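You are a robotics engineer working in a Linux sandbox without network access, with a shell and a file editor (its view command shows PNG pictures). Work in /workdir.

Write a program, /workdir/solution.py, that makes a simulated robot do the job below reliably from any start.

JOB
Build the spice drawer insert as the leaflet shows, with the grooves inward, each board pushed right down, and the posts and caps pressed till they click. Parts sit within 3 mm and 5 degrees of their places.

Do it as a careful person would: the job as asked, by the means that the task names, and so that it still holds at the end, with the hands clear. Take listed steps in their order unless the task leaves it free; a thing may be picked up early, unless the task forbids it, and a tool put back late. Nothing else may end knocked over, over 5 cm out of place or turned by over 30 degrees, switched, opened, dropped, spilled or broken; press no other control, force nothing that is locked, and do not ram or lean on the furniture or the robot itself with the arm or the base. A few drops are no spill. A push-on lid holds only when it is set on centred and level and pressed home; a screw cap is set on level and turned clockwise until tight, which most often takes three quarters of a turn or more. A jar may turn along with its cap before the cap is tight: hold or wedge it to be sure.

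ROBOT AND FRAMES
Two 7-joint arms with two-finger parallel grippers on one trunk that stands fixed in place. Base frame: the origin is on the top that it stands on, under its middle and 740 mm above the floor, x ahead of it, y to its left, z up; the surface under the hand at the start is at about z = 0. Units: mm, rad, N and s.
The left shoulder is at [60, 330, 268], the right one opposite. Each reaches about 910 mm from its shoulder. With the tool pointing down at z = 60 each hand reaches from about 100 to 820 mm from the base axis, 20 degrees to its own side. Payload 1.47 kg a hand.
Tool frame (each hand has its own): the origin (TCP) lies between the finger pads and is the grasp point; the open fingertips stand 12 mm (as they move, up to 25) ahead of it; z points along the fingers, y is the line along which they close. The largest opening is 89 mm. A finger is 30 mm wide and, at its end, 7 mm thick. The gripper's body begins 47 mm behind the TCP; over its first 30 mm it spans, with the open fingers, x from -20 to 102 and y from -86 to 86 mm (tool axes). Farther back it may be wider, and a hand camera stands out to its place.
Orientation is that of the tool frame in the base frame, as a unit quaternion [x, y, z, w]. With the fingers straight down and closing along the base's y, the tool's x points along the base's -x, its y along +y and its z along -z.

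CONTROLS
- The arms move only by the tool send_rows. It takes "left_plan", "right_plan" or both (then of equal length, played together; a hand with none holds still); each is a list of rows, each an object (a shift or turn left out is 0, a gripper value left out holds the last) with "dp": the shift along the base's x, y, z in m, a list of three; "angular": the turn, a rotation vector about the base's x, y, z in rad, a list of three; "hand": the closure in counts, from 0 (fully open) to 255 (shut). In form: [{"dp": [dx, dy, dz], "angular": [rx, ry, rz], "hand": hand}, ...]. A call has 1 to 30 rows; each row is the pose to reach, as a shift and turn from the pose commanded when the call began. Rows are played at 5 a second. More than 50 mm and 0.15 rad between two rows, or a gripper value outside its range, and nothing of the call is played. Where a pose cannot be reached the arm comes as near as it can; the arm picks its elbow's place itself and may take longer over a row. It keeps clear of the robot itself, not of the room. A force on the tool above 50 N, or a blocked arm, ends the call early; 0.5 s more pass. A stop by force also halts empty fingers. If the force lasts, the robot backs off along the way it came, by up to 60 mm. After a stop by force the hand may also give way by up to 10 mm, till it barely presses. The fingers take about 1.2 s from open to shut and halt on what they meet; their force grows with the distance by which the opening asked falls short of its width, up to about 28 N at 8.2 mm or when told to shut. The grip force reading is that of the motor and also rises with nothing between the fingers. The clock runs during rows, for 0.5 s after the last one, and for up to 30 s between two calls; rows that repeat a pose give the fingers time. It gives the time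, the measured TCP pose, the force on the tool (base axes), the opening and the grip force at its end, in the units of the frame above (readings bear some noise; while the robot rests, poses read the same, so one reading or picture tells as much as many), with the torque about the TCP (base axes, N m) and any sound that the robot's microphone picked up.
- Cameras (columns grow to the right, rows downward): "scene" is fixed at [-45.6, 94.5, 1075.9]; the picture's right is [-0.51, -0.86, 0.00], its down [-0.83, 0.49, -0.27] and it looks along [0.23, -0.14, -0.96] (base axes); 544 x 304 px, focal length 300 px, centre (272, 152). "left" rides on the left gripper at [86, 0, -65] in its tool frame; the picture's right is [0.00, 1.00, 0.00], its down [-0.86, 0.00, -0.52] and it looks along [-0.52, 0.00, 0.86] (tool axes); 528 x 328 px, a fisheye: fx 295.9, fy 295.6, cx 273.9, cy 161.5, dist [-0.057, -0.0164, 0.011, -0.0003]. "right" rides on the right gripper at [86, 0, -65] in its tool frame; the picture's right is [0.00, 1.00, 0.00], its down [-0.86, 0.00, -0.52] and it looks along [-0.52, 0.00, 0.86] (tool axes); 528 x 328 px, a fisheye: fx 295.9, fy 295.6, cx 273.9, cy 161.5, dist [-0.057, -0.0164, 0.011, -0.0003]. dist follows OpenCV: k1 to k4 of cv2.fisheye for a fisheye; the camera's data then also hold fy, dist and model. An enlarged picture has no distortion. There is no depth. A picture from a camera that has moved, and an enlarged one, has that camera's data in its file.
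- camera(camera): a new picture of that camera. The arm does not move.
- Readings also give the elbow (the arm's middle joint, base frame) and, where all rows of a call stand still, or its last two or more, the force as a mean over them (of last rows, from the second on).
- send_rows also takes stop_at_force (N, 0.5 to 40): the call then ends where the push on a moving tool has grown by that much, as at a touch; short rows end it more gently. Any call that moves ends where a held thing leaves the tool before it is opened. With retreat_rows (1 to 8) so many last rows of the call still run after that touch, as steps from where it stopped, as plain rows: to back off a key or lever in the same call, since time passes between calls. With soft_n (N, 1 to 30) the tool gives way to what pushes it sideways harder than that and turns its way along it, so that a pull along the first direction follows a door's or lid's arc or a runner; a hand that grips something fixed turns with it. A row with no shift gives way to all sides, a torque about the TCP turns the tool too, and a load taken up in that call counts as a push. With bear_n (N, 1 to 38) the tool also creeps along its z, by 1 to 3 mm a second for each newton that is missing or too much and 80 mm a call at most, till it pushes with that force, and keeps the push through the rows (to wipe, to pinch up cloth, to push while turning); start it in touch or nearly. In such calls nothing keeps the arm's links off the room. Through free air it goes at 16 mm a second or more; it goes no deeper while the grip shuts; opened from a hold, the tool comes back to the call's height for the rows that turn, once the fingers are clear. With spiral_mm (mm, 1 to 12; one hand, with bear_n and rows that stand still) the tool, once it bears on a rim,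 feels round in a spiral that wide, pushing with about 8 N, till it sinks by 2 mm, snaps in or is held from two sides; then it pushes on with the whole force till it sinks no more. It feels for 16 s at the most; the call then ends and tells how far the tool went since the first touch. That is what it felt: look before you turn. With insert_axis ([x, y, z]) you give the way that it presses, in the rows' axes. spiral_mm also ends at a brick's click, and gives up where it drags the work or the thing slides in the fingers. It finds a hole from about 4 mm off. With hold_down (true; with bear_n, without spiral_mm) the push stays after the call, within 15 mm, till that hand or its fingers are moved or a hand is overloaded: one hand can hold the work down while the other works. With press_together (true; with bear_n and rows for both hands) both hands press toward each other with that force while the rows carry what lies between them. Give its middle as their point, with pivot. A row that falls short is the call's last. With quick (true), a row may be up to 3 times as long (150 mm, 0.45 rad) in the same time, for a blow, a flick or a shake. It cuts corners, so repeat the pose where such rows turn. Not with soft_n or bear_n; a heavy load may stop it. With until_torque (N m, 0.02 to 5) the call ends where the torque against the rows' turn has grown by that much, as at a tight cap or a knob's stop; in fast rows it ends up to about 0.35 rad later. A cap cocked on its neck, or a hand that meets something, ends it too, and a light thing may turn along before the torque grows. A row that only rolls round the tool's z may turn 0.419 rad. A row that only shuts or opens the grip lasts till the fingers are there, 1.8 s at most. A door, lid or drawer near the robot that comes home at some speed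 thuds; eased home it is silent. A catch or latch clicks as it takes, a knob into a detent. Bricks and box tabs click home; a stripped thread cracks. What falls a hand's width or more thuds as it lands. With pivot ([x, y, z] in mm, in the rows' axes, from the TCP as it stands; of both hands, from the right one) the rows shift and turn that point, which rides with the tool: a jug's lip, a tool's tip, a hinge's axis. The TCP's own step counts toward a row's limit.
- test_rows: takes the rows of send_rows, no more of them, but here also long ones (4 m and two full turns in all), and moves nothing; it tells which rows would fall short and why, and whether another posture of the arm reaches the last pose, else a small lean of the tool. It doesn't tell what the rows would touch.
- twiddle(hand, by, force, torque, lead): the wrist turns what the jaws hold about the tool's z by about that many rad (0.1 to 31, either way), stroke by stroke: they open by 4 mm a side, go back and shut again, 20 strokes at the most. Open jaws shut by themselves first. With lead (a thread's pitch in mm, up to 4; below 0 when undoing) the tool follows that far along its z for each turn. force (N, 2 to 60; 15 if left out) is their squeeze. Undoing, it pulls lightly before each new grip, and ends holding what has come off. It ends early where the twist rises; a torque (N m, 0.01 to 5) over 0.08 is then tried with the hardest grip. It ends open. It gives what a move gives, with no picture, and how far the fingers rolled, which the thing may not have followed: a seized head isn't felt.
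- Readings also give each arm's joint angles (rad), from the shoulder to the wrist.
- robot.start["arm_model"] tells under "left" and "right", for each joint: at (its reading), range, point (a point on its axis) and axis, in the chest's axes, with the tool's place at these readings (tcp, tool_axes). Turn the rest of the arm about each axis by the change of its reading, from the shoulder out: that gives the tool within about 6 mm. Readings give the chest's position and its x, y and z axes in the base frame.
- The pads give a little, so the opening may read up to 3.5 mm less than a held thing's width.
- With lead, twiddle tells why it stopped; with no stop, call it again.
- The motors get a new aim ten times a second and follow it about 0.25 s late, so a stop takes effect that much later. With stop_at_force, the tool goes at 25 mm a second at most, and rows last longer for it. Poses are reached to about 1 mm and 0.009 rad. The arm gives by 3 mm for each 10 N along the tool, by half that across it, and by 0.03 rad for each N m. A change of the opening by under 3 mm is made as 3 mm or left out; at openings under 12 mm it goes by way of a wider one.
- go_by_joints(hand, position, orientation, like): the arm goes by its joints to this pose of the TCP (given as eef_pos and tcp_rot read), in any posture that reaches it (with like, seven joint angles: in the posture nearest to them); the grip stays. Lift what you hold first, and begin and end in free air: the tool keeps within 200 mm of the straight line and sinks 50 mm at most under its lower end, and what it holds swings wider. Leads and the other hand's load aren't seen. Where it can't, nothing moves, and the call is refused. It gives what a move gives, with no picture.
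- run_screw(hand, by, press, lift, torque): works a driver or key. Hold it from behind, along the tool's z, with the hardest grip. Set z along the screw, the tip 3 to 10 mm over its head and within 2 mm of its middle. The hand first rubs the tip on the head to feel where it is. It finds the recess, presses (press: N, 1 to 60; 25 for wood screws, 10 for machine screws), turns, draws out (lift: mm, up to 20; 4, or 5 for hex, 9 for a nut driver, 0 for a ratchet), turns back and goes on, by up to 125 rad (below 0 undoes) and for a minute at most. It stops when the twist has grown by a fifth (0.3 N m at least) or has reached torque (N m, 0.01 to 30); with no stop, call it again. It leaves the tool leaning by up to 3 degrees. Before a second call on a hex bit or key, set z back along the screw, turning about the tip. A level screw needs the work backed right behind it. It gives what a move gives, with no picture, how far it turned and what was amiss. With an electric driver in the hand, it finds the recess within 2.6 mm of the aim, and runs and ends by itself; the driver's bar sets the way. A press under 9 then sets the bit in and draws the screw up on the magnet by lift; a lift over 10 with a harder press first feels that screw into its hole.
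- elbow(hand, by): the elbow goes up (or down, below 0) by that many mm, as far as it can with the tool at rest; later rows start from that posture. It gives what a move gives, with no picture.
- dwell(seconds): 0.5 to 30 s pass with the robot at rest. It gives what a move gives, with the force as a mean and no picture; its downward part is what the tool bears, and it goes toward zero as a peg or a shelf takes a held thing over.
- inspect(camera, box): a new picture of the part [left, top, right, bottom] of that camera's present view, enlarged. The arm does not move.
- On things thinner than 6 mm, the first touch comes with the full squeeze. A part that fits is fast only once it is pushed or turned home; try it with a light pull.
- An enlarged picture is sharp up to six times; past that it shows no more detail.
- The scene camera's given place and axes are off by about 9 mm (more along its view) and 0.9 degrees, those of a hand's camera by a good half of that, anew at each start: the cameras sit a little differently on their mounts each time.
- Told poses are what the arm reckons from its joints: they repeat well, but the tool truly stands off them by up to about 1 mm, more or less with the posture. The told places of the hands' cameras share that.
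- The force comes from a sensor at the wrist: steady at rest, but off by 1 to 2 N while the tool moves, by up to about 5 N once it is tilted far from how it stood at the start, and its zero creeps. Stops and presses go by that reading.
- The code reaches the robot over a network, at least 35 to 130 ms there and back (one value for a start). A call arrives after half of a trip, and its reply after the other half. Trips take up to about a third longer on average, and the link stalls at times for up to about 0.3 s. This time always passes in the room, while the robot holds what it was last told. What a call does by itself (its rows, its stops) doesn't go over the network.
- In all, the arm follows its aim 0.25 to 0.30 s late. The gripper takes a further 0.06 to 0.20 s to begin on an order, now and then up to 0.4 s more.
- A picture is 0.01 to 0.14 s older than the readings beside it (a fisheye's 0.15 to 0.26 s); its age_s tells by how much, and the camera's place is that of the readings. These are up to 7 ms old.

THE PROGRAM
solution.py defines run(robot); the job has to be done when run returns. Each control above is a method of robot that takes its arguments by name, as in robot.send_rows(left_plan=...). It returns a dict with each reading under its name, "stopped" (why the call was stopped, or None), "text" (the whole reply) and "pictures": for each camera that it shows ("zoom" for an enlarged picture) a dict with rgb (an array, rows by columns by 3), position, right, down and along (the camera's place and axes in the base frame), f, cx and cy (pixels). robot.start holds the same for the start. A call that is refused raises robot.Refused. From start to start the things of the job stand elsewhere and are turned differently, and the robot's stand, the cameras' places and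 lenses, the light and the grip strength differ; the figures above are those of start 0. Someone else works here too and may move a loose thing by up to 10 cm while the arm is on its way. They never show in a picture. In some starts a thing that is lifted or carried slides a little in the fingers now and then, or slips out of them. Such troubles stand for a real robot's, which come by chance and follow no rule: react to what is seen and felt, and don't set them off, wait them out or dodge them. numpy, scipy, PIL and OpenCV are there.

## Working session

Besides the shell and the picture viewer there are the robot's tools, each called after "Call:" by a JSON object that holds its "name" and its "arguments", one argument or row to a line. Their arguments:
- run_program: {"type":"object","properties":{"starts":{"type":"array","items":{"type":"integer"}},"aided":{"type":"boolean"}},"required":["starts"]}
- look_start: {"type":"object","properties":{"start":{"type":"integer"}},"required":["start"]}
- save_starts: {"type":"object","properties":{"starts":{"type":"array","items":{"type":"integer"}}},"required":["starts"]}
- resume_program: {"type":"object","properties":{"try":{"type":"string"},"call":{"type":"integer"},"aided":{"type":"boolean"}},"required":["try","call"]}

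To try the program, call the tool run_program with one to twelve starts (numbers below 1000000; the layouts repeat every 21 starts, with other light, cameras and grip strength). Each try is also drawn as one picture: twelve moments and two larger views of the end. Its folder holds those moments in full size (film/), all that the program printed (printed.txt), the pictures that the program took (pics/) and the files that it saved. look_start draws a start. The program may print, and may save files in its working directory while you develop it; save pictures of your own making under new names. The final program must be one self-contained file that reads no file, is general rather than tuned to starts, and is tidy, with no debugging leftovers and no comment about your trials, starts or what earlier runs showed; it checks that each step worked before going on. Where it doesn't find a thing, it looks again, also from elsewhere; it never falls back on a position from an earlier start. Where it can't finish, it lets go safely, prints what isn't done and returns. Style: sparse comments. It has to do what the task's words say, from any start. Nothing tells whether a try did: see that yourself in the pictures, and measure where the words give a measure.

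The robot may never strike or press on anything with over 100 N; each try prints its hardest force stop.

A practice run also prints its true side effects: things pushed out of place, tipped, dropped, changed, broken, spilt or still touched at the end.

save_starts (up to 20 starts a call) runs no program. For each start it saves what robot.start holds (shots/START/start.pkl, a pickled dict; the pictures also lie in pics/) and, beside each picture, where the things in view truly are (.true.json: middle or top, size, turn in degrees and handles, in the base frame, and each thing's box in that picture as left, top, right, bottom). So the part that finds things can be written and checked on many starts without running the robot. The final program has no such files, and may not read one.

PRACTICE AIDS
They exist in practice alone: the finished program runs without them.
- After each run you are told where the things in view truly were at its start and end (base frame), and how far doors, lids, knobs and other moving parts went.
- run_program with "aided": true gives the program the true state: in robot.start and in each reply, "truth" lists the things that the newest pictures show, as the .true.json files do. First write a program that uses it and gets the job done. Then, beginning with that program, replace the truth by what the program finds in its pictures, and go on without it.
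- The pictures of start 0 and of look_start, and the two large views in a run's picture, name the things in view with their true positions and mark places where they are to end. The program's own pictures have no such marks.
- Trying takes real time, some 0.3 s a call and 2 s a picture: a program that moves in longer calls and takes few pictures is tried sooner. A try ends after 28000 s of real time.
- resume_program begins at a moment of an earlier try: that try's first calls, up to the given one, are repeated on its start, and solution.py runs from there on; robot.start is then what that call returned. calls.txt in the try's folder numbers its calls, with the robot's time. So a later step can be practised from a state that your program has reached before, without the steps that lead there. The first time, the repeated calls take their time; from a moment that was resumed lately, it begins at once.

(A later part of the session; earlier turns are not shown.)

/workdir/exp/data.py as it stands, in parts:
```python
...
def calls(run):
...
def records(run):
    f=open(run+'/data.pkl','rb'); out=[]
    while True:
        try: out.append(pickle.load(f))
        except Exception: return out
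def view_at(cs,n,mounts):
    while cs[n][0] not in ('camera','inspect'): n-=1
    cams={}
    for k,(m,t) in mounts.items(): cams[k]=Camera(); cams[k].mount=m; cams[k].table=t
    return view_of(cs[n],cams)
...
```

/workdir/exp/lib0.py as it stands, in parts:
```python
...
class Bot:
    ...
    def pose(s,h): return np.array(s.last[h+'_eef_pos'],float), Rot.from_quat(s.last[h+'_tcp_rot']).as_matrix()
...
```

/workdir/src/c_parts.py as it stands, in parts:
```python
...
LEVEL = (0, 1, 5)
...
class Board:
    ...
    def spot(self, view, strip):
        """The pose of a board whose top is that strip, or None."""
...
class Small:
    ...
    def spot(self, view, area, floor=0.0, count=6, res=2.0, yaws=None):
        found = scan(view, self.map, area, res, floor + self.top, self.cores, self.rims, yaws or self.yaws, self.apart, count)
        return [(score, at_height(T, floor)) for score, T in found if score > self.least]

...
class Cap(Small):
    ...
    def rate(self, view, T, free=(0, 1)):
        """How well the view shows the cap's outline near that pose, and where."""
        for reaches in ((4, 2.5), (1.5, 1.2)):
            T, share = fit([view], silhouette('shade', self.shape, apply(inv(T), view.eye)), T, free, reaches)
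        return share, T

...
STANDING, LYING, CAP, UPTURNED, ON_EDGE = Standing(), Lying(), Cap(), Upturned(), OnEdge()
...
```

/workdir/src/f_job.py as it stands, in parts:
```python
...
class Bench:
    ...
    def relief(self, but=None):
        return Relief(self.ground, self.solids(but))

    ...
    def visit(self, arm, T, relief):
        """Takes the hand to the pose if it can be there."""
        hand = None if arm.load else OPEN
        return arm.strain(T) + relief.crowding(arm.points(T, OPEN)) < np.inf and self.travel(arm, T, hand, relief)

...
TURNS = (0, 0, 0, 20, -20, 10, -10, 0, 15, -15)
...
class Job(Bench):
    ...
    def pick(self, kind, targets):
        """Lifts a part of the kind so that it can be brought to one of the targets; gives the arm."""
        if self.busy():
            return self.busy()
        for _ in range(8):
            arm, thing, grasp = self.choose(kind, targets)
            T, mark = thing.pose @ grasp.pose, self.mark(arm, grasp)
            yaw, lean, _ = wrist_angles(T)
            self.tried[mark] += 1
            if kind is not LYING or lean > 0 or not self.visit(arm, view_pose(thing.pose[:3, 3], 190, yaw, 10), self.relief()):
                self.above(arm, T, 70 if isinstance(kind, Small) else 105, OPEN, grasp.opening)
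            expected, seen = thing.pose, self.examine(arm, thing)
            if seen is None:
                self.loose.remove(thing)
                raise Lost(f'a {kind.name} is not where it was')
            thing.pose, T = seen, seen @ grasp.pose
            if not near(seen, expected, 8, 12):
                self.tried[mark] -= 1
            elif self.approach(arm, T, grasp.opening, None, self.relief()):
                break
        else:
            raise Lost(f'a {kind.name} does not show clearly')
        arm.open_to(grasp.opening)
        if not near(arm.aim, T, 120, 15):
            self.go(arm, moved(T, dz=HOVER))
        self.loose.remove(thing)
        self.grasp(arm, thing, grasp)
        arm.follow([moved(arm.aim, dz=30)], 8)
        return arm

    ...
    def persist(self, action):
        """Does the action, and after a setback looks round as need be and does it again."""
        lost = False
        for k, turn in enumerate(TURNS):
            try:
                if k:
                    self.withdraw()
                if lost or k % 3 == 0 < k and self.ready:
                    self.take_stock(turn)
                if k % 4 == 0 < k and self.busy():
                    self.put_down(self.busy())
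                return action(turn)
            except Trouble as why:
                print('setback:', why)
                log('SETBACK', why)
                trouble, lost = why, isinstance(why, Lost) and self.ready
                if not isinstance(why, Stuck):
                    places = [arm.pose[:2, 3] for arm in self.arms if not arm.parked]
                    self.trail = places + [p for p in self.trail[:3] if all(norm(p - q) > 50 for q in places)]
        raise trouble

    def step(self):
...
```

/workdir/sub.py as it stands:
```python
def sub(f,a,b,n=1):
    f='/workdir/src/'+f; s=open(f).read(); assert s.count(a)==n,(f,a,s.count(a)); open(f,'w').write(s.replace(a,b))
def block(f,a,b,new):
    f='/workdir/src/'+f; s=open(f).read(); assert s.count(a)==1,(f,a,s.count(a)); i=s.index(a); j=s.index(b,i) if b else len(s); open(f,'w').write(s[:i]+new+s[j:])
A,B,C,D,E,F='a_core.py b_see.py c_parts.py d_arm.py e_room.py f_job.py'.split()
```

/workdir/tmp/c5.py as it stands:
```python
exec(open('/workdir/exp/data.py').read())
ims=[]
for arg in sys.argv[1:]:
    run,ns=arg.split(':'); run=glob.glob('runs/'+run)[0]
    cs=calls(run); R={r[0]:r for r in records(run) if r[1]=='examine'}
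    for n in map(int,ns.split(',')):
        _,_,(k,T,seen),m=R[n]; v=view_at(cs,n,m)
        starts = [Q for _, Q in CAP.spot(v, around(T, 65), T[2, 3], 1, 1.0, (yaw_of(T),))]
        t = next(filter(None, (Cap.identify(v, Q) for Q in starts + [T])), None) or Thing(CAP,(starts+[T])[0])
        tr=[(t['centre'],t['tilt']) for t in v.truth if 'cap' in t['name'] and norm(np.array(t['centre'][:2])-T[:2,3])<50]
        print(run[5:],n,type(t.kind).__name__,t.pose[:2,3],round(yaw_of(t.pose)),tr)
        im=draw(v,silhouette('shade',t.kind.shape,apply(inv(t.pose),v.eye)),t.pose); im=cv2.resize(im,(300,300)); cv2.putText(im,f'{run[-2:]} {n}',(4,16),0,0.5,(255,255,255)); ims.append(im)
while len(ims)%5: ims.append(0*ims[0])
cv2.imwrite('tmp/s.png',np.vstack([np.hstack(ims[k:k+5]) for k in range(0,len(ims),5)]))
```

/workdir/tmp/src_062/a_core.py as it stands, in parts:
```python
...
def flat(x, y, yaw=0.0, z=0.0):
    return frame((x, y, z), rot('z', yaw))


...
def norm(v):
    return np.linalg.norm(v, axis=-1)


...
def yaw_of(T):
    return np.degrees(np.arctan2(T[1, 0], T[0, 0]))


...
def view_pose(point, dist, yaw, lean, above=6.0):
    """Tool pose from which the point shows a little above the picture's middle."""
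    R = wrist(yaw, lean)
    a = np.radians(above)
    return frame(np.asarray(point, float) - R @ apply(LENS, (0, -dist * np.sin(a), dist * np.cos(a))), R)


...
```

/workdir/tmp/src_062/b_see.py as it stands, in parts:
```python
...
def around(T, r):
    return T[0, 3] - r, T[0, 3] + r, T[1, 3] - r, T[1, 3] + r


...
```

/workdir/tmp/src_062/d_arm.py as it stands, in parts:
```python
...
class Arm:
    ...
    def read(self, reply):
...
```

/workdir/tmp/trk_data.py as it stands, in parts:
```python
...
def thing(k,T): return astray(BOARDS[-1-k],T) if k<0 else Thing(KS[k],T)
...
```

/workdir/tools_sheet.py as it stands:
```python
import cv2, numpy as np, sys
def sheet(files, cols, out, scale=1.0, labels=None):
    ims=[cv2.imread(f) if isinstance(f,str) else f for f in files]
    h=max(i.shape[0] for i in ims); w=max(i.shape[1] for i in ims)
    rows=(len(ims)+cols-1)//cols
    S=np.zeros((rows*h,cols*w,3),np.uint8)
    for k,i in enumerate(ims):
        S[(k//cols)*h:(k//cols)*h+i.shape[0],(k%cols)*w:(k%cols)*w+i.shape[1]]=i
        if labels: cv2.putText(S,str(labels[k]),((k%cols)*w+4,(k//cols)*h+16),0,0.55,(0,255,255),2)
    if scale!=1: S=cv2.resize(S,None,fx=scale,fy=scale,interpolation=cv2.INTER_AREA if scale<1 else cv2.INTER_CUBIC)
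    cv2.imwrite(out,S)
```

```bash
cd /workdir && cat src/d_arm.py src/e_room.py; cat exp/devwrap.py
```

```text
# ---------------------------------------------------------------- arms

class Arm:
    """One arm: keeps track of the commanded pose and turns paths into rows."""

    def __init__(self, robot, name):
        self.robot, self.name = robot, name
        self.side = 1 if name == 'left' else -1
        self.shoulder = np.add(robot.start['chest position'], robot.start['arm_model'][name]['point'][0])
        self.camera = Camera()
        self.offset, self.looks = np.zeros(6), 0
        self.load, self.parked, self.clicked = None, False, False
        self.read(robot.start)
        self.aim = self.pose

    def read(self, reply):
        key = self.name + '_'
        self.reading = frame(reply[key + 'eef_pos'], Rotation.from_quat(reply[key + 'tcp_rot']).as_matrix())
        self.pose = nudged(self.reading, self.offset)
        self.force = np.array(reply[key + 'ft_force'], float)
        self.torque = np.array(reply[key + 'wrist_torque'], float)
        self.width = float(reply[key + 'grip_width'])
        self.joints = np.array(reply[key + 'joint angles'], float)
        self.elbow = np.array(reply[key + 'elbow'], float)
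        snap, pop = (reply['text'].partition('heard')[2].rfind(sound) for sound in ('snap', 'pop'))
        self.clicked = self.clicked if snap == pop else snap > pop
        self.resting = False

    def rows(self, poses, hand=None):
        rows = []
        for T in poses:
            d, w = gap(self.aim, T)
            rows.append({'dp': (d / 1000).tolist(), 'angular': w.tolist()})
            if hand is not None:
                rows[-1]['hand'] = round(float(np.clip((88.7 - hand) / 0.3495, 0, 255)))
        return {self.name + '_plan': rows}

    def send(self, poses, hand=None, **options):
        """Plays one call; returns whether it ended at a touch that was asked for."""
        try:
            reply = self.robot.send_rows(**self.rows(poses, hand), **options)
        except self.robot.Refused as why:
            raise Trouble(f'a move was refused: {why}') from None
        self.read(reply)
        stop = reply['stopped'] or ''
        short = 'out of reach' in reply['text']
        self.aim = self.pose if stop or short or 'soft_n' in options else poses[-1]
        if self.load and ('left the tool' in stop or self.width < self.load.kind.width / 3):
            name, self.load = self.load.kind.name, None
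            raise Lost(f'a {name} slipped out of the fingers')
        if 'left the tool' in stop:
            return self.follow(poses[-1:], 14, hand=hand)
        if short:
            raise Short(f'the {self.name} arm fell short')
        if stop and 'as much as was asked' not in stop:
            raise Trouble(stop)
        return bool(stop)

    def follow(self, path, step=36.0, turn=0.14, hand=None, **options):
        """Moves along straight lines through the poses; True where a touch ended it."""
        poses = fill([self.aim] + list(path), step, turn) or [self.aim]
        for chunk in np.array_split(np.arange(len(poses)), -(-len(poses) // 22)):
            if self.send([poses[k] for k in chunk], hand, **options):
                return True
        d, w = gap(self.aim, self.pose)
        if norm(self.force) < 3:
            self.aim = blend(self.aim, self.pose, 1.0 if norm(d) > 2.5 or norm(w) > 0.02 else 0.25)
        return False

    def reaches(self, path, hand=None):
        """True if the arm can follow the path, False if it cannot take its last pose at all, else None."""
        try:
            text = self.robot.test_rows(**self.rows(path, hand))['text']
        except self.robot.Refused:
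            return None
        return True if 'every row is in reach' in text else False if 'no clear posture' in text else None

    def points(self, T, opening):
        """Points on the hand and on the ring where the forearm may end: on the shoulder's side, unless the tool leans far."""
        inward = np.cross(np.cross((0, 0, 1), apply(T, (0, 0, -247)) - self.shoulder), T[:3, 2]) @ T[:3, :3]
        ring = RING[(RING[:, :2] @ inward[:2] > -10 * norm(inward)) | (RING @ T[2, :3] < 247 * -T[2, 2] - 75)]
        return apply(T, np.r_[hand_points(round(opening)), ring])

    def rise(self, height):
        with contextlib.suppress(Short):
            self.follow([moved(self.aim, dz=height)], 14)

    def open_to(self, width):
        self.send([self.aim], hand=width)

    def shut(self, **options):
        self.send([self.aim] * (8 if options else 1), hand=-1, **options)

    def jump(self, T, like):
        """Goes by the joints to a pose in free air, in the posture nearest to the given one."""
        try:
            reply = self.robot.go_by_joints(hand=self.name, position=T[:3, 3].tolist(), like=list(like),
                                            orientation=Rotation.from_matrix(T[:3, :3]).as_quat().tolist())
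        except self.robot.Refused:
            return False
        self.read(reply)
        self.aim = self.pose
        return not reply['stopped']

    def rest(self):
        if not self.resting:
            self.read(self.robot.dwell(seconds=0.5))
            self.resting = True

    def look(self):
        """A picture at rest; it also ties the arm's readings to the frame in which the cameras are told."""
        self.rest()
        view = View(self.robot.camera(camera=self.name)['pictures'][self.name], self.camera, self.width)
        self.looks += 1
        change = (np.concatenate(gap(self.reading, view.tool)) - self.offset) / min(self.looks, 6)
        self.offset = self.offset + change
        self.pose, self.aim = view.tool, nudged(self.aim, change)
        return view

    def zoom(self, view, P, margin=8):
        """An enlarged picture of the part of the view that holds the points, or None."""
        uv = view.px(P)
        uv = uv[view.inside(uv, -margin)]
        if not len(uv):
            return None
        half = min(max(np.ptp(uv, axis=0).max() / 2 + margin, 36), 160)
        mid = np.clip((uv.min(0) + uv.max(0)) / 2, half, view.size - 1 - half)
        reply = self.robot.inspect(camera=self.name, box=[int(v) for v in (*(mid - half), *(mid + half))])
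        return View(reply['pictures']['zoom'], self.camera, self.width)

    def bearing(self, T):
        """How far the wrist is turned from where the camera faces the shoulder, which is the end of its range."""
        x, y = T[:2, 3] - self.shoulder[:2]
        return (wrist_angles(T)[0] - np.degrees(np.arctan2(y, x))) % 360

    def swing(self, A, B, delay=0.0):
        """Poses from A to B that keep off the arm's column and turn the wrist the way that its range allows.

        The delay is the share of the way, at each end, on which the tool doesn't turn.
        """
        angles, turn = wrist_angles(A), wrist_angles(B) - wrist_angles(A)
        (x0, y0), (x1, y1) = A[:2, 3] - self.shoulder[:2], B[:2, 3] - self.shoulder[:2]
        turn[0] = self.bearing(B) - self.bearing(A) + wrap(np.degrees(np.arctan2(y1, x1) - np.arctan2(y0, x0)))
        n = int(max(np.abs(turn).max() / 7 / (1 - 2 * delay), norm(B[:3, 3] - A[:3, 3]) / 30)) + 1
        poses = []
        for t in np.arange(1, n) / n:
            s = np.clip((t - delay) / (1 - 2 * delay), 0, 1)
            T = frame(blend(A, B, t)[:3, 3], wrist(*(angles + s * turn)))
            poses.append(self.outward(T, min(250, self.radius(A) + 10 * n * t, self.radius(B) + 10 * n * (1 - t))))
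        return [A] + poses + [B]

    def radius(self, T):
        """How far the nearer of fingertips and wrist is from the column."""
        return norm(apply(T, ((0, 0, TIP), (0, 0, -247)))[:, :2] - self.shoulder[:2]).min()

    def outward(self, T, radius):
        out = apply(T, (0, 0, -100))[:2] - self.shoulder[:2]
        return moved(T, *(out / norm(out) * max(0, radius - self.radius(T))))

    def strain(self, T):
        """A cost for how awkward the pose is; infinite where it is plainly out of reach."""
        out = apply(T, (0, 0, -247)) - self.shoulder
        twisted = abs(self.bearing(T) - 180)
        if norm(out) > 725 or norm(out[:2]) < 130 or twisted > 168:
            return np.inf
        folded = max(0, 260 - norm(out[:2])) / 40 + max(0, 235 - norm(out)) / 8
        return 0.5 * (twisted / 90) ** 3 + max(0, norm(out) - 620) / 25 + folded

    def wound(self):
        return bool((np.abs(self.joints[:5:2]) > (2.4, 1.75, 1.75)).any())

    def lift_elbow(self):
        if self.elbow[2] < 400:
            self.read(self.robot.elbow(hand=self.name, by=300))


# ---------------------------------------------------------------- room to move

ROOM = (-320, 960, -1000, 800)
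POLE, WALL, TALL = (-15, 0), -790.0, 900.0
NECK = [box((-55, -40, 0), (25, 40, 85)), box((-60, -35, 85), (74, 35, 115)), box((-160, -25, 100), (0, 25, 900))]
MARGINS = (2, 6, 12)


def floor_map(views, kind, P):
    """The highest value that any of the views shows at each point, and which points show at all."""
    values = np.array([np.where(view.shows(P, 3), view.sample(view[kind], view.px(P)), -1) for view in views]).max(0)
    return np.maximum(values, 0).astype(np.float32), values >= 0


def spot_leaflet(views, base):
    """The frame in the middle of the foot of the leaflet's stand, with x pointing behind it, or None."""
    T = None
    for res, yaws in ((6.0, np.arange(-60, 61, 4)), (3.0, np.arange(-3, 3.5, 0.75))):
        P = grid((0, 800, -800, 440) if T is None else around(T, 260), res, 2.0)
        table, seen = floor_map(views, 'table', P)
        seen &= ~within(base, P, 156, 116) & (np.abs(P[..., 0] - 300) < 350)
        cores = [rect(res, 70, res, y) for y in (-140, 0, 140)] + [rect(25, 200, 25)]
        rims = [rect(1.5 * res, 210, -1.5 * res)] + [rect(20, res, 20, s * (210 + res)) for s in (1, -1)]
        found = match(1 - table, seen, P, cores, rims, yaws + (0 if T is None else yaw_of(T)), 50)
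        if not found:
            return T
        T = found[0][1]
    return T


def ground_heights(arms, views=(), base=None):
    """Heights of the wall, the robot's feet and, as far as the views show them, the table's edge, the racks and the leaflet."""
    P = grid(ROOM, 2.0, 0.0)
    heights = np.zeros(P.shape[:2], np.float32)
    if views:
        Q = grid(TABLE, 4.0, 5.0) + (1, 1, 0)
        table, seen = floor_map(views, 'table', Q)
        racks = (table < 0.5) & (floor_map(views, 'wood', Q)[0] > 0.5) & ~within(base, Q, 156, 116)
        racks = cv2.morphologyEx(racks.repeat(2, 0).repeat(2, 1).astype(np.uint8), cv2.MORPH_OPEN, np.ones((3, 3)))
        heights[(TABLE[2] - ROOM[2]) // 2:, (TABLE[0] - ROOM[0]) // 2:][:racks.shape[0], :racks.shape[1]] = 20 * racks
        beyond = (table.sum(0) < 0.3 * seen.sum(0)) & (Q[0, :, 0] < 0)
        heights[P[..., 0] < Q[0, beyond, 0].max(initial=TABLE[0])] = -1
        leaflet = spot_leaflet(views, base)
        if leaflet is not None:
            under = within(leaflet @ frame((97, 0, 0)), P, 99, 214)
            heights[under] = np.clip(12 + 1.75 * apply(inv(leaflet), P[under])[:, 0], 10, 268)
    for arm in arms:
        heights[norm(P[..., :2] - arm.shoulder[:2]) < 63] = 180
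    heights[norm(P[..., :2] - POLE) < 52] = 90
    heights[(norm(P[..., :2] - POLE) < 24) | (P[..., 1] < WALL)] = TALL
    return heights


class Relief:
    """The heights of all that stands on the table, widened by each of the margins."""

    def __init__(self, ground, boxes):
        tops, level = np.zeros_like(ground), [np.abs(T[2, :3]).max() > 0.999 for T, _ in boxes]
        for P in sorted((skin([b], 1000) for b in itertools.compress(boxes, level)), key=lambda P: P[:, 2].max()):
            hull = cv2.convexHull(np.round(8 * (P[:, :2] - ROOM[::2])).astype(np.int32))
            cv2.fillConvexPoly(tops, hull, P[:, 2].max(), shift=4)
        for P in (skin([b], 1.4) for b, is_level in zip(boxes, level) if not is_level):
            np.maximum.at(tops, self.cells(P, tops), P[:, 2])
        heights = np.maximum(ground, tops)
        self.maps = {m: cv2.dilate(heights, cv2.getStructuringElement(cv2.MORPH_ELLIPSE, (m + 1, m + 1))) for m in MARGINS}

    @staticmethod
    def cells(P, heights):
        return tuple(np.clip(np.round((P[:, 1::-1] - ROOM[2::-2]) / 2).astype(int), 0, np.array(heights.shape) - 1).T)

    def depths(self, P, margin):
        """How far each point would have to rise to be clear."""
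        return self.maps[margin][self.cells(P, self.maps[margin])] - P[:, 2]

    def depth(self, P, margin):
        return float(self.depths(P, margin).max())

    def crowding(self, P):
        """A cost for how tight the place of the points is; infinite where they don't fit."""
        return next((cost for margin, cost in zip(MARGINS[::-1], (0, 0.5, 3)) if self.depth(P, margin) < -0.5), np.inf)

    def over(self, poses, points):
        """The poses, raised so that the points of each pass over all that lies between, or None."""
        depths = np.array([[self.depth(P, margin) for margin in (12, 2)] for P in points])
        depths[:2] *= depths[:2] < (np.inf, 300)
        z = [T[2, 3] for T in poses] + np.maximum(np.where(depths[:, 0] < 300, *depths.T) + 15, 0)
        z = np.maximum(z, np.maximum(np.r_[z[1:], 0], np.r_[0, z[:-1]]) - 10)
        z = np.minimum(np.maximum.accumulate(z), np.maximum.accumulate(z[::-1])[::-1])
        return [at_height(T, height) for T, height in zip(poses, z)] + poses[-1:] if z.max() < 480 else None




# ---- dev wrapper
import pickle as _pk, time as _tm
np.set_printoptions(precision=2, suppress=True, linewidth=220, legacy='1.25')
class _Rec:
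    def __init__(s, robot):
        s._r=robot; s.start=robot.start; s.Refused=robot.Refused; s._f=open('calls.pkl','wb'); s._n=0; s._t=0
        s._log=open('log.txt','w'); s._d=open('data.pkl','wb'); s._truth=None
        _pk.dump(('start',{},s._pack(robot.start)),s._f)
    def _pack(s,r):
        r=dict(r); r['pictures']={k:dict(p,rgb=cv2.imencode('.png',p['rgb'])[1]) for k,p in (r.get('pictures') or {}).items()}
        return r
    def __getattr__(s,name):
        fn=getattr(s._r,name)
        def call(**kw):
            s._n+=1
            try: r=fn(**kw)
            except s.Refused as e:
                _pk.dump((name,kw,str(e)),s._f); s._f.flush(); log('refused',name,e); raise
            s._t=r.get('t',s._t); s._truth=r.get('truth') or s._truth
            if r.get('stopped') and 'as much as was asked' not in r['stopped']: log('STOP',r['stopped'])
            for l in r['text'].split('\n'):
                if name!='test_rows' and ('heard' in l or 'leant' in l or 'out of reach' in l): log('   ',l)
            _pk.dump((name,kw,s._pack(r)),s._f); s._f.flush()
            return r
        return call
def log(*a,data=None):
    print(REC._n,'%.0fs'%REC._t,*a,file=REC._log,flush=True)
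    if data is not None: _pk.dump((REC._n,a[0],data,{k:(c.mount.copy(),c.table) for k,c in _CAMS.items()}),REC._d); REC._d.flush()
_CAMS={}
_init=Arm.__init__
def _arm_init(self,robot,name): _init(self,robot,name); _CAMS[name]=self.camera
Arm.__init__=_arm_init
_run=run
def run(robot):
    global REC
    REC=_Rec(robot); t=_tm.time(); c=_tm.process_time()
    try: _run(REC)
    finally: log('real %.0f s, cpu %.0f s'%(_tm.time()-t,_tm.process_time()-c))
import base64 as _b64, zlib as _zl
_KINDS=[STANDING,LYING,CAP,*BOARDS,UPTURNED,ON_EDGE]
def _things(l): return [(-1-BOARDS.index(t.kind.board),t.pose@t.kind.body[0][0]@inv(t.kind.board.body[0][0])) if isinstance(t.kind,Fallen) else (_KINDS.index(t.kind),t.pose) for t in l]
def _thing(k,T): return astray(BOARDS[-1-k],T) if k<0 else Thing(_KINDS[k],T)
def _state(job):
    return dict(n=REC._n,settled=job.settled,base=job.base,ground=job.ground,loose=_things(job.loose),fitted=_things(job.fitted),doubt=job.fitted[-1].doubt if job.fitted else 0,trail=job.trail,
        arms=[dict(camera=dict(a.camera.__dict__),**{k:getattr(a,k) for k in ('offset','looks','aim','parked','pose','shoulder')}) for a in job.arms])
_step=Job.step
def _ck(self,*a):
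    if not any(x.load for x in self.arms) and len(self.fitted)<len(STEPS):
        open('ck_%d.txt'%REC._n,'wb').write(_b64.b64encode(_zl.compress(_pk.dumps(_state(self)))))
    if len(self.fitted)<len(STEPS): log('STEP',len(self.fitted),STEPS[len(self.fitted)][0].name)
    return _step(self,*a)
Job.step=_ck
if 'RESUME' in globals():
    def _prep(self):
        s=_pk.loads(_zl.decompress(_b64.b64decode(RESUME[min(RESUME,key=lambda t:abs(t-REC.start.get('t',0)))]))); REC._n=s['n']
        self.base,self.ground=s['base'],s['ground']; self.settled=s.get('settled',s['base'])
        self.loose=[_thing(k,T) for k,T in s['loose']]; self.fitted=[Thing(_KINDS[k],T) for k,T in s['fitted']]
        if self.fitted: self.fitted[-1].doubt=s.get('doubt',3*(s['n']==1025))
        self.trail=s.get('trail',[])
        for a,d in zip(self.arms,s['arms']): a.camera.__dict__.update(d.pop('camera')); a.__dict__.update(d)
        _pk.dump(('skip',s['n'],None),REC._f)
    _build=Job.build
    def _b(self): _prep(self); self.ready=True; _build(self)
    Job.build=_b
    _init2=Arm.__init__
    def _arm_init2(self,robot,name):
        robot.start.setdefault('arm_model',{k:{'point':[[0,0,0]]} for k in ('left','right')}); robot.start.setdefault('chest position',[0,0,0])
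        _init2(self,robot,name)
    Arm.__init__=_arm_init2
_look=Arm.look
def _look2(arm):
    v=_look(arm); tr=REC._truth
    if arm.load and tr:
        T=v.tool@arm.load.pose; k=arm.load.kind; c=apply(T@k.body[0][0],(0,0,0))
        t=min(tr,key=lambda t:norm(np.array(t['centre'])-c)); d=np.array(t['centre'])-c
        if norm(d)<40: log('held',k.name,np.round(d@v.tool[:3,:3]).astype(int),'yaw',round(wrap(t['yaw']-yaw_of(T),90)),'tilt',t['tilt'])
    return v
Arm.look=_look2
```

```bash
cd /workdir && cat > tmp/c6.py <<'EOF'
exec(open('/workdir/exp/data.py').read())
for arg in sys.argv[1:]:
    run,lo,hi=arg.split(':'); run=glob.glob('runs/'+run)[0]
    cs=calls(run); R=[r for r in records(run) if r[1]=='examine' and int(lo)<=r[0]<=int(hi) and r[2][0] in('Cap','OnEdge','Upturned')]
    for n,_,(k,T,seen),m in R:
        v=view_at(cs,n,m)
        tr=[t for t in v.truth if 'cap' in t['name'] and norm(np.array(t['centre'][:2])-T[:2,3])<50]
        starts = [Q for _, Q in CAP.spot(v, around(T, 65), T[2, 3], 1, 1.0, (yaw_of(T),))]
        S=(starts+[T])[0]
        f=[(*ON_EDGE.rate(v,S@flat(0,0,y),LEVEL),) for y in range(0,360,20)]
        s,Q=max(f,key=lambda f:f[0])
        g=[ON_EDGE.rate(v,Q@flat(0,0,y),LEVEL) for y in (0,180)]
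        g2=[ON_EDGE.rate(v,g[1][1],LEVEL)]
        print(run[5:],n,k,round(yaw_of(T)),len(starts),S[:2,3].round(),'best',round(s,2),Q[:2,3].round(1),round(yaw_of(Q)),'|',[(round(a,2),round(yaw_of(b))) for a,b in g+g2],[(t['centre'],t.get('tilt'),t.get('turn')) for t in tr])
EOF
timeout 500 python tmp/c6.py 064_start11:250:420 064_start9:160:210 064_start12:150:200
```

```text
064_start11 310 Cap 180 1 [ 437. -546.] best 0.97 [ 441.5 -547.8] -24 | [(np.float64(0.96), -25), (np.float64(0.71), 162), (np.float64(0.71), 162)] [([441.0, -549.0, 14.0], 90, None)]
064_start11 319 OnEdge -24 1 [ 430. -542.] best 0.88 [ 439.3 -546.4] 154 | [(np.float64(0.88), 154), (np.float64(0.84), -26), (np.float64(0.84), -26)] [([441.0, -549.0, 14.0], 90, None)]
064_start11 326 OnEdge 154 1 [ 440. -546.] best 0.93 [ 440.9 -547.6] -25 | [(np.float64(0.93), -25), (np.float64(0.7), 155), (np.float64(0.7), 155)] [([441.0, -549.0, 14.0], 90, None)]
064_start11 333 OnEdge -25 1 [ 430. -542.] best 0.56 [ 440.2 -545.7] 106 | [(np.float64(0.59), 106), (np.float64(0.57), -74), (np.float64(0.57), -74)] [([441.0, -549.0, 14.0], 90, None)]
064_start11 340 OnEdge 154 1 [ 440. -547.] best 0.93 [ 440.9 -547.8] -25 | [(np.float64(0.93), -25), (np.float64(0.7), 155), (np.float64(0.7), 155)] [([441.0, -549.0, 14.0], 90, None)]
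064_start11 347 OnEdge -25 1 [ 430. -542.] best 0.83 [ 439.1 -546.5] 155 | [(np.float64(0.88), 154), (np.float64(0.84), -26), (np.float64(0.84), -26)] [([441.0, -549.0, 14.0], 90, None)]
064_start11 354 OnEdge 155 1 [ 440. -547.] best 0.93 [ 440.7 -547.6] -25 | [(np.float64(0.93), -25), (np.float64(0.69), 155), (np.float64(0.69), 155)] [([441.0, -549.0, 14.0], 90, None)]
064_start11 361 OnEdge -25 1 [ 431. -542.] best 0.83 [ 439.2 -546.6] 155 | [(np.float64(0.88), 154), (np.float64(0.84), -25), (np.float64(0.84), -25)] [([441.0, -549.0, 14.0], 90, None)]
064_start11 368 OnEdge 155 1 [ 439. -548.] best 0.94 [ 440.7 -547.7] -25 | [(np.float64(0.94), -25), (np.float64(0.7), 155), (np.float64(0.7), 154)] [([441.0, -549.0, 14.0], 90, None)]
064_start11 409 Cap 180 1 [ 436. -548.] best 0.96 [ 441.6 -547.7] -25 | [(np.float64(0.96), -25), (np.float64(0.7), 164), (np.float64(0.7), 164)] [([441.0, -549.0, 14.0], 90, None)]
064_start9 171 OnEdge 0 1 [ 403. -620.] best 0.57 [ 418.8 -619.2] 48 | [(np.float64(0.66), 42), (np.float64(0.54), -135), (np.float64(0.54), -135)] [([421.0, -618.0, 13.0], 90, None)]
064_start9 181 OnEdge 179 1 [ 417. -617.] best 0.97 [ 418.4 -619.2] 0 | [(np.float64(0.97), 0), (np.float64(0.69), 179), (np.float64(0.69), 179)] [([421.0, -618.0, 13.0], 90, None)]
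064_start9 188 OnEdge 0 1 [ 404. -619.] best 0.57 [ 417.1 -618.2] 127 | [(np.float64(0.56), 131), (np.float64(0.56), -49), (np.float64(0.56), -49)] [([421.0, -618.0, 13.0], 90, None)]
064_start9 195 OnEdge 180 1 [ 417. -618.] best 0.97 [ 418.6 -619.1] 0 | [(np.float64(0.97), 0), (np.float64(0.69), 180), (np.float64(0.69), 180)] [([421.0, -618.0, 13.0], 90, None)]
064_start9 202 OnEdge 0 1 [ 405. -619.] best 0.6 [ 417.2 -621.1] -131 | [(np.float64(0.57), -133), (np.float64(0.64), 47), (np.float64(0.66), 42)] [([421.0, -618.0, 13.0], 90, None)]
064_start12 155 Upturned 0 1 [ 357. -604.] best 0.47 [ 361.8 -603.1] 178 | [(np.float64(0.61), 171), (np.float64(0.44), -1), (np.float64(0.6), -7)] []
064_start12 178 OnEdge 0 1 [ 407. -620.] best 0.56 [ 419.2 -618.7] 129 | [(np.float64(0.57), 132), (np.float64(0.57), -48), (np.float64(0.56), -48)] [([420.0, -620.0, 14.0], 90, None)]
064_start12 197 Cap 120 1 [ 373. -579.] best 0.57 [ 375.2 -582.5] 132 | [(np.float64(0.57), 133), (np.float64(0.6), -47), (np.float64(0.61), -47)] [([372.0, -581.0, 8.0], 0, None)]
```

```bash
cd /workdir && timeout 200 python tmp/c5.py 064_start11:310,319,326,333,347 064_start9:171,181,188,202 064_start12:178
```

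```text
064_start11 310 OnEdge [ 441.48 -547.75] -24 [([441.0, -549.0, 14.0], 90)]
064_start11 319 OnEdge [ 439.27 -546.35] 154 [([441.0, -549.0, 14.0], 90)]
064_start11 326 OnEdge [ 440.92 -547.64] -25 [([441.0, -549.0, 14.0], 90)]
064_start11 333 OnEdge [ 439.24 -546.54] 154 [([441.0, -549.0, 14.0], 90)]
064_start11 347 OnEdge [ 439.1  -546.51] 155 [([441.0, -549.0, 14.0], 90)]
064_start9 171 OnEdge [ 416.   -620.24] 179 [([421.0, -618.0, 13.0], 90)]
064_start9 181 OnEdge [ 418.43 -619.21] 0 [([421.0, -618.0, 13.0], 90)]
064_start9 188 OnEdge [ 416.94 -619.7 ] 180 [([421.0, -618.0, 13.0], 90)]
064_start9 202 OnEdge [ 419.92 -619.9 ] -1 [([421.0, -618.0, 13.0], 90)]
064_start12 178 OnEdge [ 422.15 -620.01] 0 [([420.0, -620.0, 14.0], 90)]
```

View /workdir/tmp/s.png

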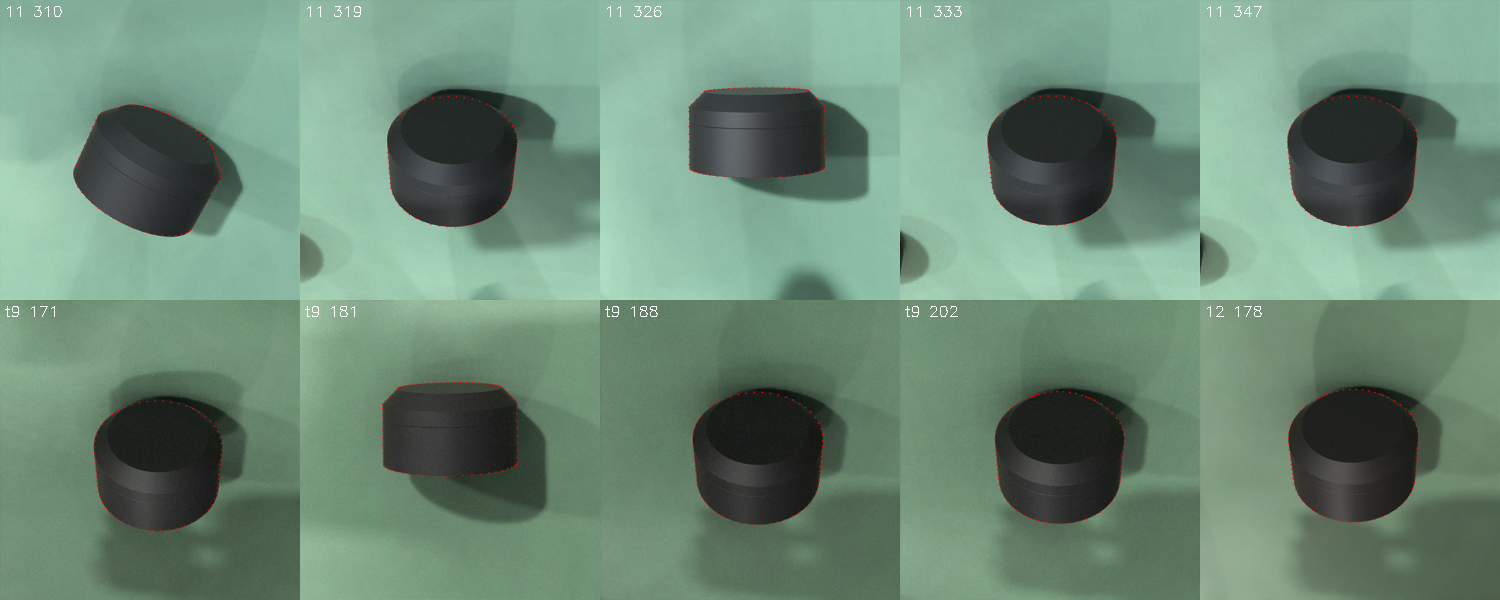

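```bash
cd /workdir && cat > tmp/ed62.py <<'EOF'
import sys; sys.path.insert(0,'/workdir')
from sub import *
sub(F,"""            if kind is not LYING or lean > 0 or not self.visit(arm, view_pose(thing.pose[:3, 3], 190, yaw, 10), self.relief()):
""","""            oblique = kind in (LYING, ON_EDGE) and lean < 1
            if not (oblique and self.visit(arm, view_pose(thing.pose[:3, 3], 190, yaw, 10), self.relief())):
""")
sub(F,"""        lost = False
        for k, turn in enumerate(TURNS):
""","""        lost, searches = False, 0
        for k, turn in enumerate(TURNS):
""")
sub(F,"""                trouble, lost = why, isinstance(why, Lost) and self.ready
                if not isinstance(why, Stuck):
""","""                trouble, lost = why, isinstance(why, Lost) and self.ready
                searches += isinstance(why, Stuck)
                if searches > 4:
                    break
                if not isinstance(why, Stuck):
""")
EOF
python tmp/ed62.py; cat src/c_stray.py; cat lg.sh; cat exp/smoke.py | head -60
```

```text
# ---------------------------------------------------------------- boards that have fallen

def box_edges(half, counts):
    """Points along a box's edges, the edges' directions, and the signs of the two faces that meet there."""
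    rows = []
    for (axis, count), s, t in itertools.product(enumerate(counts), (1, -1), (1, -1)):
        along, signs = np.eye(3)[axis], np.insert((s, t), axis, 0)
        rows += [((signs + along * ((2 * k + 1) / count - 1)) * half, along, signs) for k in range(count)]
    return np.array(rows).transpose(1, 0, 2)


class Traces:
    """The edges in a view that belong to none of the known boxes, as vectors at twice the angle of their normals."""

    def __init__(self, view, known):
        self.view, self.known = view, known + view.blockers
        P = np.concatenate([apply(T, box_edges(half, (1.5 * half).astype(int))[0]) for T, half in self.known])
        uv = view.px(P[~hidden(view.eye, P, self.known, -1)])
        self.free = np.ones(view.rgb.shape[:2], np.float32)
        self.free[tuple(uv[view.inside(uv)].round().astype(int).T[::-1])] = 0
        self.free = cv2.erode(self.free, np.ones((4, 4)))
        self.tones = np.log(view['colour'] + 0.04) @ np.array([[0.3, 0.5, 0.2], [1.5, -1.5, 0], [0, 1.5, -1.5]]).T
        dy, dx = np.gradient(cv2.GaussianBlur(self.tones, (0, 0), 0.5), axis=(0, 1))
        strength = np.hypot(norm(dx), norm(dy)) + 1e-6
        ridge = self.free * (strength / cv2.dilate(strength, np.ones((3, 3)))) ** 6 / (strength ** 2 + 0.045 ** 2)
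        edges = np.dstack([ridge * (dx * dx - dy * dy).sum(2), ridge * 2 * (dx * dy).sum(2), self.free]).astype(np.float32)
        self.maps = {sharp: cv2.GaussianBlur(edges, (0, 0), blur) * np.float32((gain, gain, 1))
                     for sharp, blur, gain in ((True, 0.7, 2), (False, 2, 4))}

    def support(self, P, along, sharp=False):
        """How well edges at the points that run that way fit, and how much each point counts."""
        uv = self.view.px(P)
        t = self.view.px(P + along) - uv
        u, v = np.moveaxis(t / (norm(t)[..., None] + 1e-9), -1, 0)
        a, b, free = np.moveaxis(self.view.sample(self.maps[sharp], uv), -1, 0)
        shown = self.view.inside(uv, 3)
        return shown * np.clip(a * (v * v - u * u) - 2 * b * u * v, -0.5, 1), shown * (0.4 + 0.6 * free)

    def segments(self):
        """Long straight edges of wood, as the pairs of points where their ends' rays meet the table."""
        view, found = self.view, []
        P = grid(around(frame(view.eye - view.cam[:3, 2] * view.eye[2] / min(view.cam[2, 2], -0.5)), 250), 1.0, 0.0)
        uv = view.px(P)
        wanted = cv2.dilate(view.sample(view['wood'], uv), np.ones((7, 7))) * view.sample(self.free, uv) * view.inside(uv, 4)
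        tones = view.sample(self.tones, uv)
        for tone in (60 * tones[..., 0] + 170, 100 * tones[..., 2] + 90):
            lines = cv2.createLineSegmentDetector(scale=0.6).detect(np.clip(tone, 0, 255).astype(np.uint8))[0]
            for a, b in np.reshape([] if lines is None else lines, (-1, 2, 2)):
                u, v = np.linspace(a, b, 12).clip(0, min(P.shape[:2]) - 1).astype(int).T
                if norm(b - a) > 40 and wanted[v, u].mean() > 0.55:
                    found.append(P[0, 0] + np.c_[[a, b], (0, 0)])
        return found


def spot_edges(traces, relief):
    """Straight edges in space that the views agree on and that stand clear of the relief, the best first."""
    heights, share, found = np.arange(2, 125, 5.0), np.linspace(0.05, 0.95, 8)[:, None], []
    for trace in traces:
        eye = trace.view.eye
        for ends in trace.segments():
            a, b = (end + np.outer(heights / eye[2], eye - end) for end in ends)
            i, j = np.nonzero(np.abs(np.subtract.outer(heights, heights)) < 0.5 * norm(ends[1] - ends[0]))
            step = (b[j] - a[i])[:, None]
            P = a[i, None] + share * step
            fits, weights = sum(np.array(other.support(P, step / 100)).sum(2) * (other is not trace) for other in traces)
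            scores = fits / (weights + 6)
            k = scores.argmax()
            if scores[k] > 0.3 and (relief.depths(P[k], 2) < 0).mean() > 0.4:
                found.append((scores[k] * norm(step[k, 0]) ** 0.5, a[i[k]], b[j[k]]))
    edges = []
    for _, a, b in sorted(found, key=lambda f: -f[0]):
        if not any(norm(np.cross([a - c, b - c], d - c)).max() < 4 * norm(d - c) for c, d in edges):
            edges.append((a, b))
    return edges


def lengthwise(middle, x):
    """The frame that has its x that way and its y level."""
    x = x / norm(x)
    y = np.cross((0, 0, 1), x) / norm(x[:2])
    return frame(middle, np.c_[x, y, np.cross(x, y)])


class Slab:
    """The shape of a board about its middle, by which it is found in any attitude."""

    def __init__(self, board):
        self.board, self.half = board, board.body[0][1]
        self.P, self.along, self.signs = box_edges(self.half, (10, 0, 4))
        self.face = grid((-0.9, 0.91, -0.7, 0.71), 0.45, 0.0)[..., (0, 2, 1)].reshape(-1, 3) * self.half

    def rate(self, traces, poses, sharp=False):
        """How well the views show the board at each of the poses; all but the first only count as near that one."""
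        R, p = np.swapaxes(poses[:, :3, :3], 1, 2), poses[:, None, :3, 3]
        P, along, face = self.P @ R + p, self.along @ R, self.face @ R + p
        total, weight = np.zeros((2, *P.shape[:2]))
        for trace in traces:
            view, (fits, counts) = trace.view, trace.support(P, along, sharp)
            shown = (((view.eye - p) @ poses[:, :3, :3] - self.P) * self.signs).max(2) > 0
            if sharp:
                shown &= ~hidden(view.eye, P[0], trace.known, -2)
            uv = view.px(face)
            bare = (view.sample(view['table'], uv) * view.inside(uv)).mean(1, keepdims=True)
            total, weight = total + shown * (fits - 2 * bare * counts), weight + shown * counts
        rims = [self.signs[:, axis] == s for axis in (2, 0) for s in (1, -1)]
        return np.dot((0.3, 0.3, 0.2, 0.2), [total[:, k].sum(1) / (weight[:, k].sum(1) + k.sum() / 3) for k in rims])

    def refine(self, traces, T, spread=(3, 3, 3, 100, 25, 25)):
        """The best rating near the pose, and where it is."""
        random = np.random.default_rng(0)
        for k in range(10):
            line = lengthwise(T[:3, 3], T[:3, 0])
            steps = random.normal(size=(100, 6)) * spread * 0.75 ** k * (np.arange(100) > 0)[:, None]
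            scores = self.rate(traces, np.array([line @ twist(v) for v in steps]) @ inv(line) @ T, k > 2)
            T = line @ twist(steps[scores.argsort()[-5:]].mean(0)) @ inv(line) @ T
        return self.rate(traces, T[None], True)[0], T

    def guess(self, traces, a, b):
        """The best rating and pose of the board with one of its long edges on the line from a to b."""
        line, play = lengthwise((a + b) / 2, b - a), max(self.half[0] - norm(b - a) / 2, 0) + 8
        poses = np.array([line @ frame(R=rot('x', roll)) @ frame(self.half * (0, side, -1)) for roll in range(-135, 136, 9) for side in (1, -1)])
        poses = np.concatenate([frame(line[:3, 0] * shift) @ poses for shift in np.arange(-play, play + 1, 4)])
        traces = sorted(traces, key=lambda trace: norm(trace.view.px(line[:3, 3]) - trace.view.c))[:7]
        scores = self.rate(traces, poses) - (poses[:, 2, 3] - np.abs(poses[:, 2, :3]) @ self.half < -5)
        return scores.max(), poses[scores.argmax()], traces

    def slots(self, traces, T):
        """How well the views that face the board show its slots."""
        P, total = np.array([(x + dx, 0, self.board.slotted * z) for x in self.board.slots for dx in (3, -3) for z in (7, 12, 17, 22)]), 0
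        for trace in traces:
            eye = apply(inv(T), trace.view.eye)
            fits = trace.support(apply(T, P + (0, np.sign(eye[1]) * self.half[1], 0)), T[:3, 2])[0]
            total += fits.clip(0).sum() * ramp(abs(eye[1]) / norm(eye), 0.25, 0.5)
        return total

    def spot(self, traces, edges):
        """The rating and the pose of the board that shows best on any of the edges."""
        guesses = sorted((self.guess(traces, *edge) for edge in edges[:16]), key=lambda guess: -guess[0])
        found = [(*self.refine(close, T), close) for _, T, close in guesses[:5]]
        found = [(rating, T, close) for rating, T, close in found if inside(apply(T, 0.8 * self.face), close[0].known).mean() < 0.2]
        log('spot', self.board.name, len(edges), [round(float(f[0]), 2) for f in found])
        if not found:
            return 0, None
        _, T, close = max(found, key=lambda f: f[0])
        rating, T = self.refine(close, T, (2, 1.5, 1.5, 50, 12, 12))
        log('slots', [round(float(self.slots(traces, Q)), 1) for Q in (T, T @ frame(R=rot('x', 180)))] if self.board.slots else '')
        T = max((T, T @ frame(R=rot('x', 180))), key=lambda Q: 3 * Q[2, 2] + (self.slots(traces, Q) if self.board.slots else 0))
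        return rating, T @ inv(self.board.body[0][0])


class Fallen:
    """A board that lies astray: steep, and then taken by its faces, or flat, and then taken by its long edges.

    Its frame lies under the middle of the board as the jaws will set it straight, with x along it.
    """
    hands, turns, rest = dict(left=0, right=1), [np.eye(4)], frame((0, 0, 8))

    def __init__(self, board, T):
        self.board, self.name, self.width = board, board.name, board.width
        middle, half = board.body[0]
        line = lengthwise(apply(T, middle[:3, 3]), T[:3, 0])
        tilted = inv(line) @ T @ middle
        roll = np.degrees(np.arctan2(tilted[2, 1], tilted[1, 1]))
        quarters, reach = round(roll / 90), np.abs(tilted[2, :3]) @ half
        self.flat, self.square = quarters % 2 == 1, abs(wrap(roll, 90)) < 8
        self.inverted = abs(quarters) == 2 and bool(board.slots)
        under = frame((0, 0, reach if self.flat else board.height - reach))
        self.pose, self.body = line @ inv(under), [(under @ tilted, half)]
        quarters *= self.flat or self.inverted
        self.straight = frame((0, 0, half[1 if self.flat else 2]), rot('x', 90 * quarters)) @ inv(middle)

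    def grasps(self):
        _, y, z = skin(self.body, 2).T
        depths = ((0, -5), (1, 0.5)) if self.flat else ((0, z.max() - 26), (2, z.max() - 17), (5, z.max() - 11))
        grasps = []
        for (cost, tips), x, yaw, lean, room in itertools.product(depths, np.linspace(-1, 1, 9), (0, 180), (0, 15, -15, 30), (16, 9)):
            span = y[z > tips]
            width = np.ptp(span)
            tool = moved(low_pinch(x * (self.board.length / 2 - 14), yaw, lean, tip_reach(width)), 0, span.min() + width / 2, tips - 1.5)
            grasps.append(Grasp(cost + abs(x) + abs(lean) / 6 + 16 / room, tool, width, width + room, max(width - self.width - 1, 0)))
        return grasps

    def measure(self, view, T, known):
        slab, traces, middle = Slab(self.board), [Traces(view, known)], T @ self.body[0][0]
        before, (rating, Q) = slab.rate(traces, middle[None], True)[0], slab.refine(traces, middle, (2, 3, 0, 0, 0, 15))
        log('measure', round(before, 2), round(rating, 2), gap(middle, Q))
        return None if max(before, rating) < 0.12 else Q @ inv(self.body[0][0]) if rating > before + 0.05 else T


def astray(board, T):
    kind = Fallen(board, T)
    return Thing(kind, kind.pose)


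def resting(kind, T):
    """What a part is once it has been set down in that pose."""
    if not isinstance(kind, Fallen):
        return Thing(kind, T)
    T = T @ inv(kind.rest) @ kind.straight
    return astray(kind.board, T) if kind.flat or kind.inverted else Thing(kind.board, T, doubt=-5)


#!/bin/bash
# lg.sh run [grep -v pattern]   (run may be a glob)
for d in /workdir/runs/$1/; do echo "== $(basename $d)"; grep -E '^[0-9]+ [0-9]+s' $d/log.txt | grep -vE "${2:-XXXX}" | grep -v 'as far as the arm can: row 1$' | sed -E 's/array//g; s/ +/ /g' | cut -c1-200; done
# runs the job from a checkpoint on a stub robot, to catch plain errors
exec(open('/workdir/exp/data.py').read())
import base64,zlib
run,n=sys.argv[1],sys.argv[2]
cs=calls(run); s=pickle.loads(zlib.decompress(base64.b64decode(open(f'{run}/ck_{n}.txt').read())))
KS=[STANDING,LYING,CAP,*BOARDS]
last=[c for c in cs if c[0]=='camera'][-1]
def log(*a,data=None):
    if a[0] in('TROUBLE','slide','SETBACK','drag'): print(*a)
class Fake:
    Refused=KeyError
    def __init__(s): s.start=cs[0][2]; s.r=dict(cs[int(n)][2]); s.r['text']='heard: snap'; s.r['stopped']=None; s.calls=0
    def put(s,h,T): s.r[h+'_eef_pos']=T[:3,3]; s.r[h+'_tcp_rot']=Rotation.from_matrix(T[:3,:3]).as_quat(); s.r[h+'_joint angles']=[0]*7; s.r[h+'_elbow']=[0,0,500]; s.calls+=1; return dict(s.r)
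    def send_rows(s,**k):
        h='left' if 'left_plan' in k else 'right'; rows=k[h+'_plan']; assert len(rows)<=30
        P=np.array([[0]*6]+[r['dp']+r['angular'] for r in rows]); assert norm(np.diff(P[:,:3],axis=0)).max()<0.05,P
        if 'hand' in rows[-1]: s.r[h+'_grip_width']=max(88.7-0.3495*rows[-1]['hand'],HOLD[0])
        a=job.arms[h=='right']
        return s.put(h,nudged(a.aim,np.r_[1000*P[-1,:3],P[-1,3:]]))
    def test_rows(s,**k): assert len(list(k.values())[0])<=30; s.calls+=1; return dict(text='every row is in reach')
    def go_by_joints(s,hand,position,orientation,like): return s.put(hand,frame(position,Rotation.from_quat(orientation).as_matrix()))
    def dwell(s,**k): return dict(s.r)
    def elbow(s,**k): return dict(s.r)
WIDTH=[22]; HOLD=[0]
_g=Job.grasp
def g(job,arm,thing,grasp,**k):
    HOLD[0]=grasp.width
    try: return _g(job,arm,thing,grasp,**k)
    finally: HOLD[0]=0
Job.grasp=g
def look(arm):
    v=view_of(last,{last[1]['camera']:arm.camera}); v.told=arm.pose@LENS; v.tool=arm.pose; return v
Arm.look=look
Arm.zoom=lambda arm,view,*a,**k: view
def examine(self,arm,thing): WIDTH[0]=thing.kind.board.height if getattr(thing.kind,'flat',0) else thing.kind.width; return thing.pose
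Bench.examine=examine; Bench.track=lambda *a,**k: True
_fit=fit
def fit(views,outline,T,*a,**k): return T,1.0
Entry.abut=lambda s: 0.0
robot=Fake(); robot.r['left_ft_force']=robot.r['right_ft_force']=[0,0,20]; job=Job(robot)
job.base,job.ground=s['base'],s['ground']
job.loose=[Thing(KS[k],T) for k,T in s['loose']]; job.fitted=[Thing(KS[k],T) for k,T in s['fitted']]
for a,d in zip(job.arms,s['arms']): a.camera.__dict__.update(d.pop('camera')); a.__dict__.update(d); a.offset=np.zeros(6)
_ho=Job.hand_over
def ho(job,g): WIDTH[0]=g.load.kind.width; print('hand over'); return _ho(job,g)
Job.hand_over=ho
if len(sys.argv)>3:
    t=next(t for t in job.loose if t.kind is LONG_DIVIDER); job.loose.remove(t); roll=float(sys.argv[3])
    m=t.kind.body[0][0]; job.loose.append(astray(t.kind,job.base@frame((0,0,25*abs(np.cos(np.radians(roll)))+2.5),rot('x',roll))@inv(m)))
    print('drag',job.drag(next(t for t in job.loose if t.kind is CAP)), job.drag(job.loose[-1]))
Job.overlook=lambda *a: []; job.ready=True; Job.find_base=lambda *a: None; Job.take_stock=lambda *a: sys.exit("stock")
t=time.time(); job.build(); print('ok',len(job.fitted),robot.calls,'calls',round(time.time()-t),'s')
```

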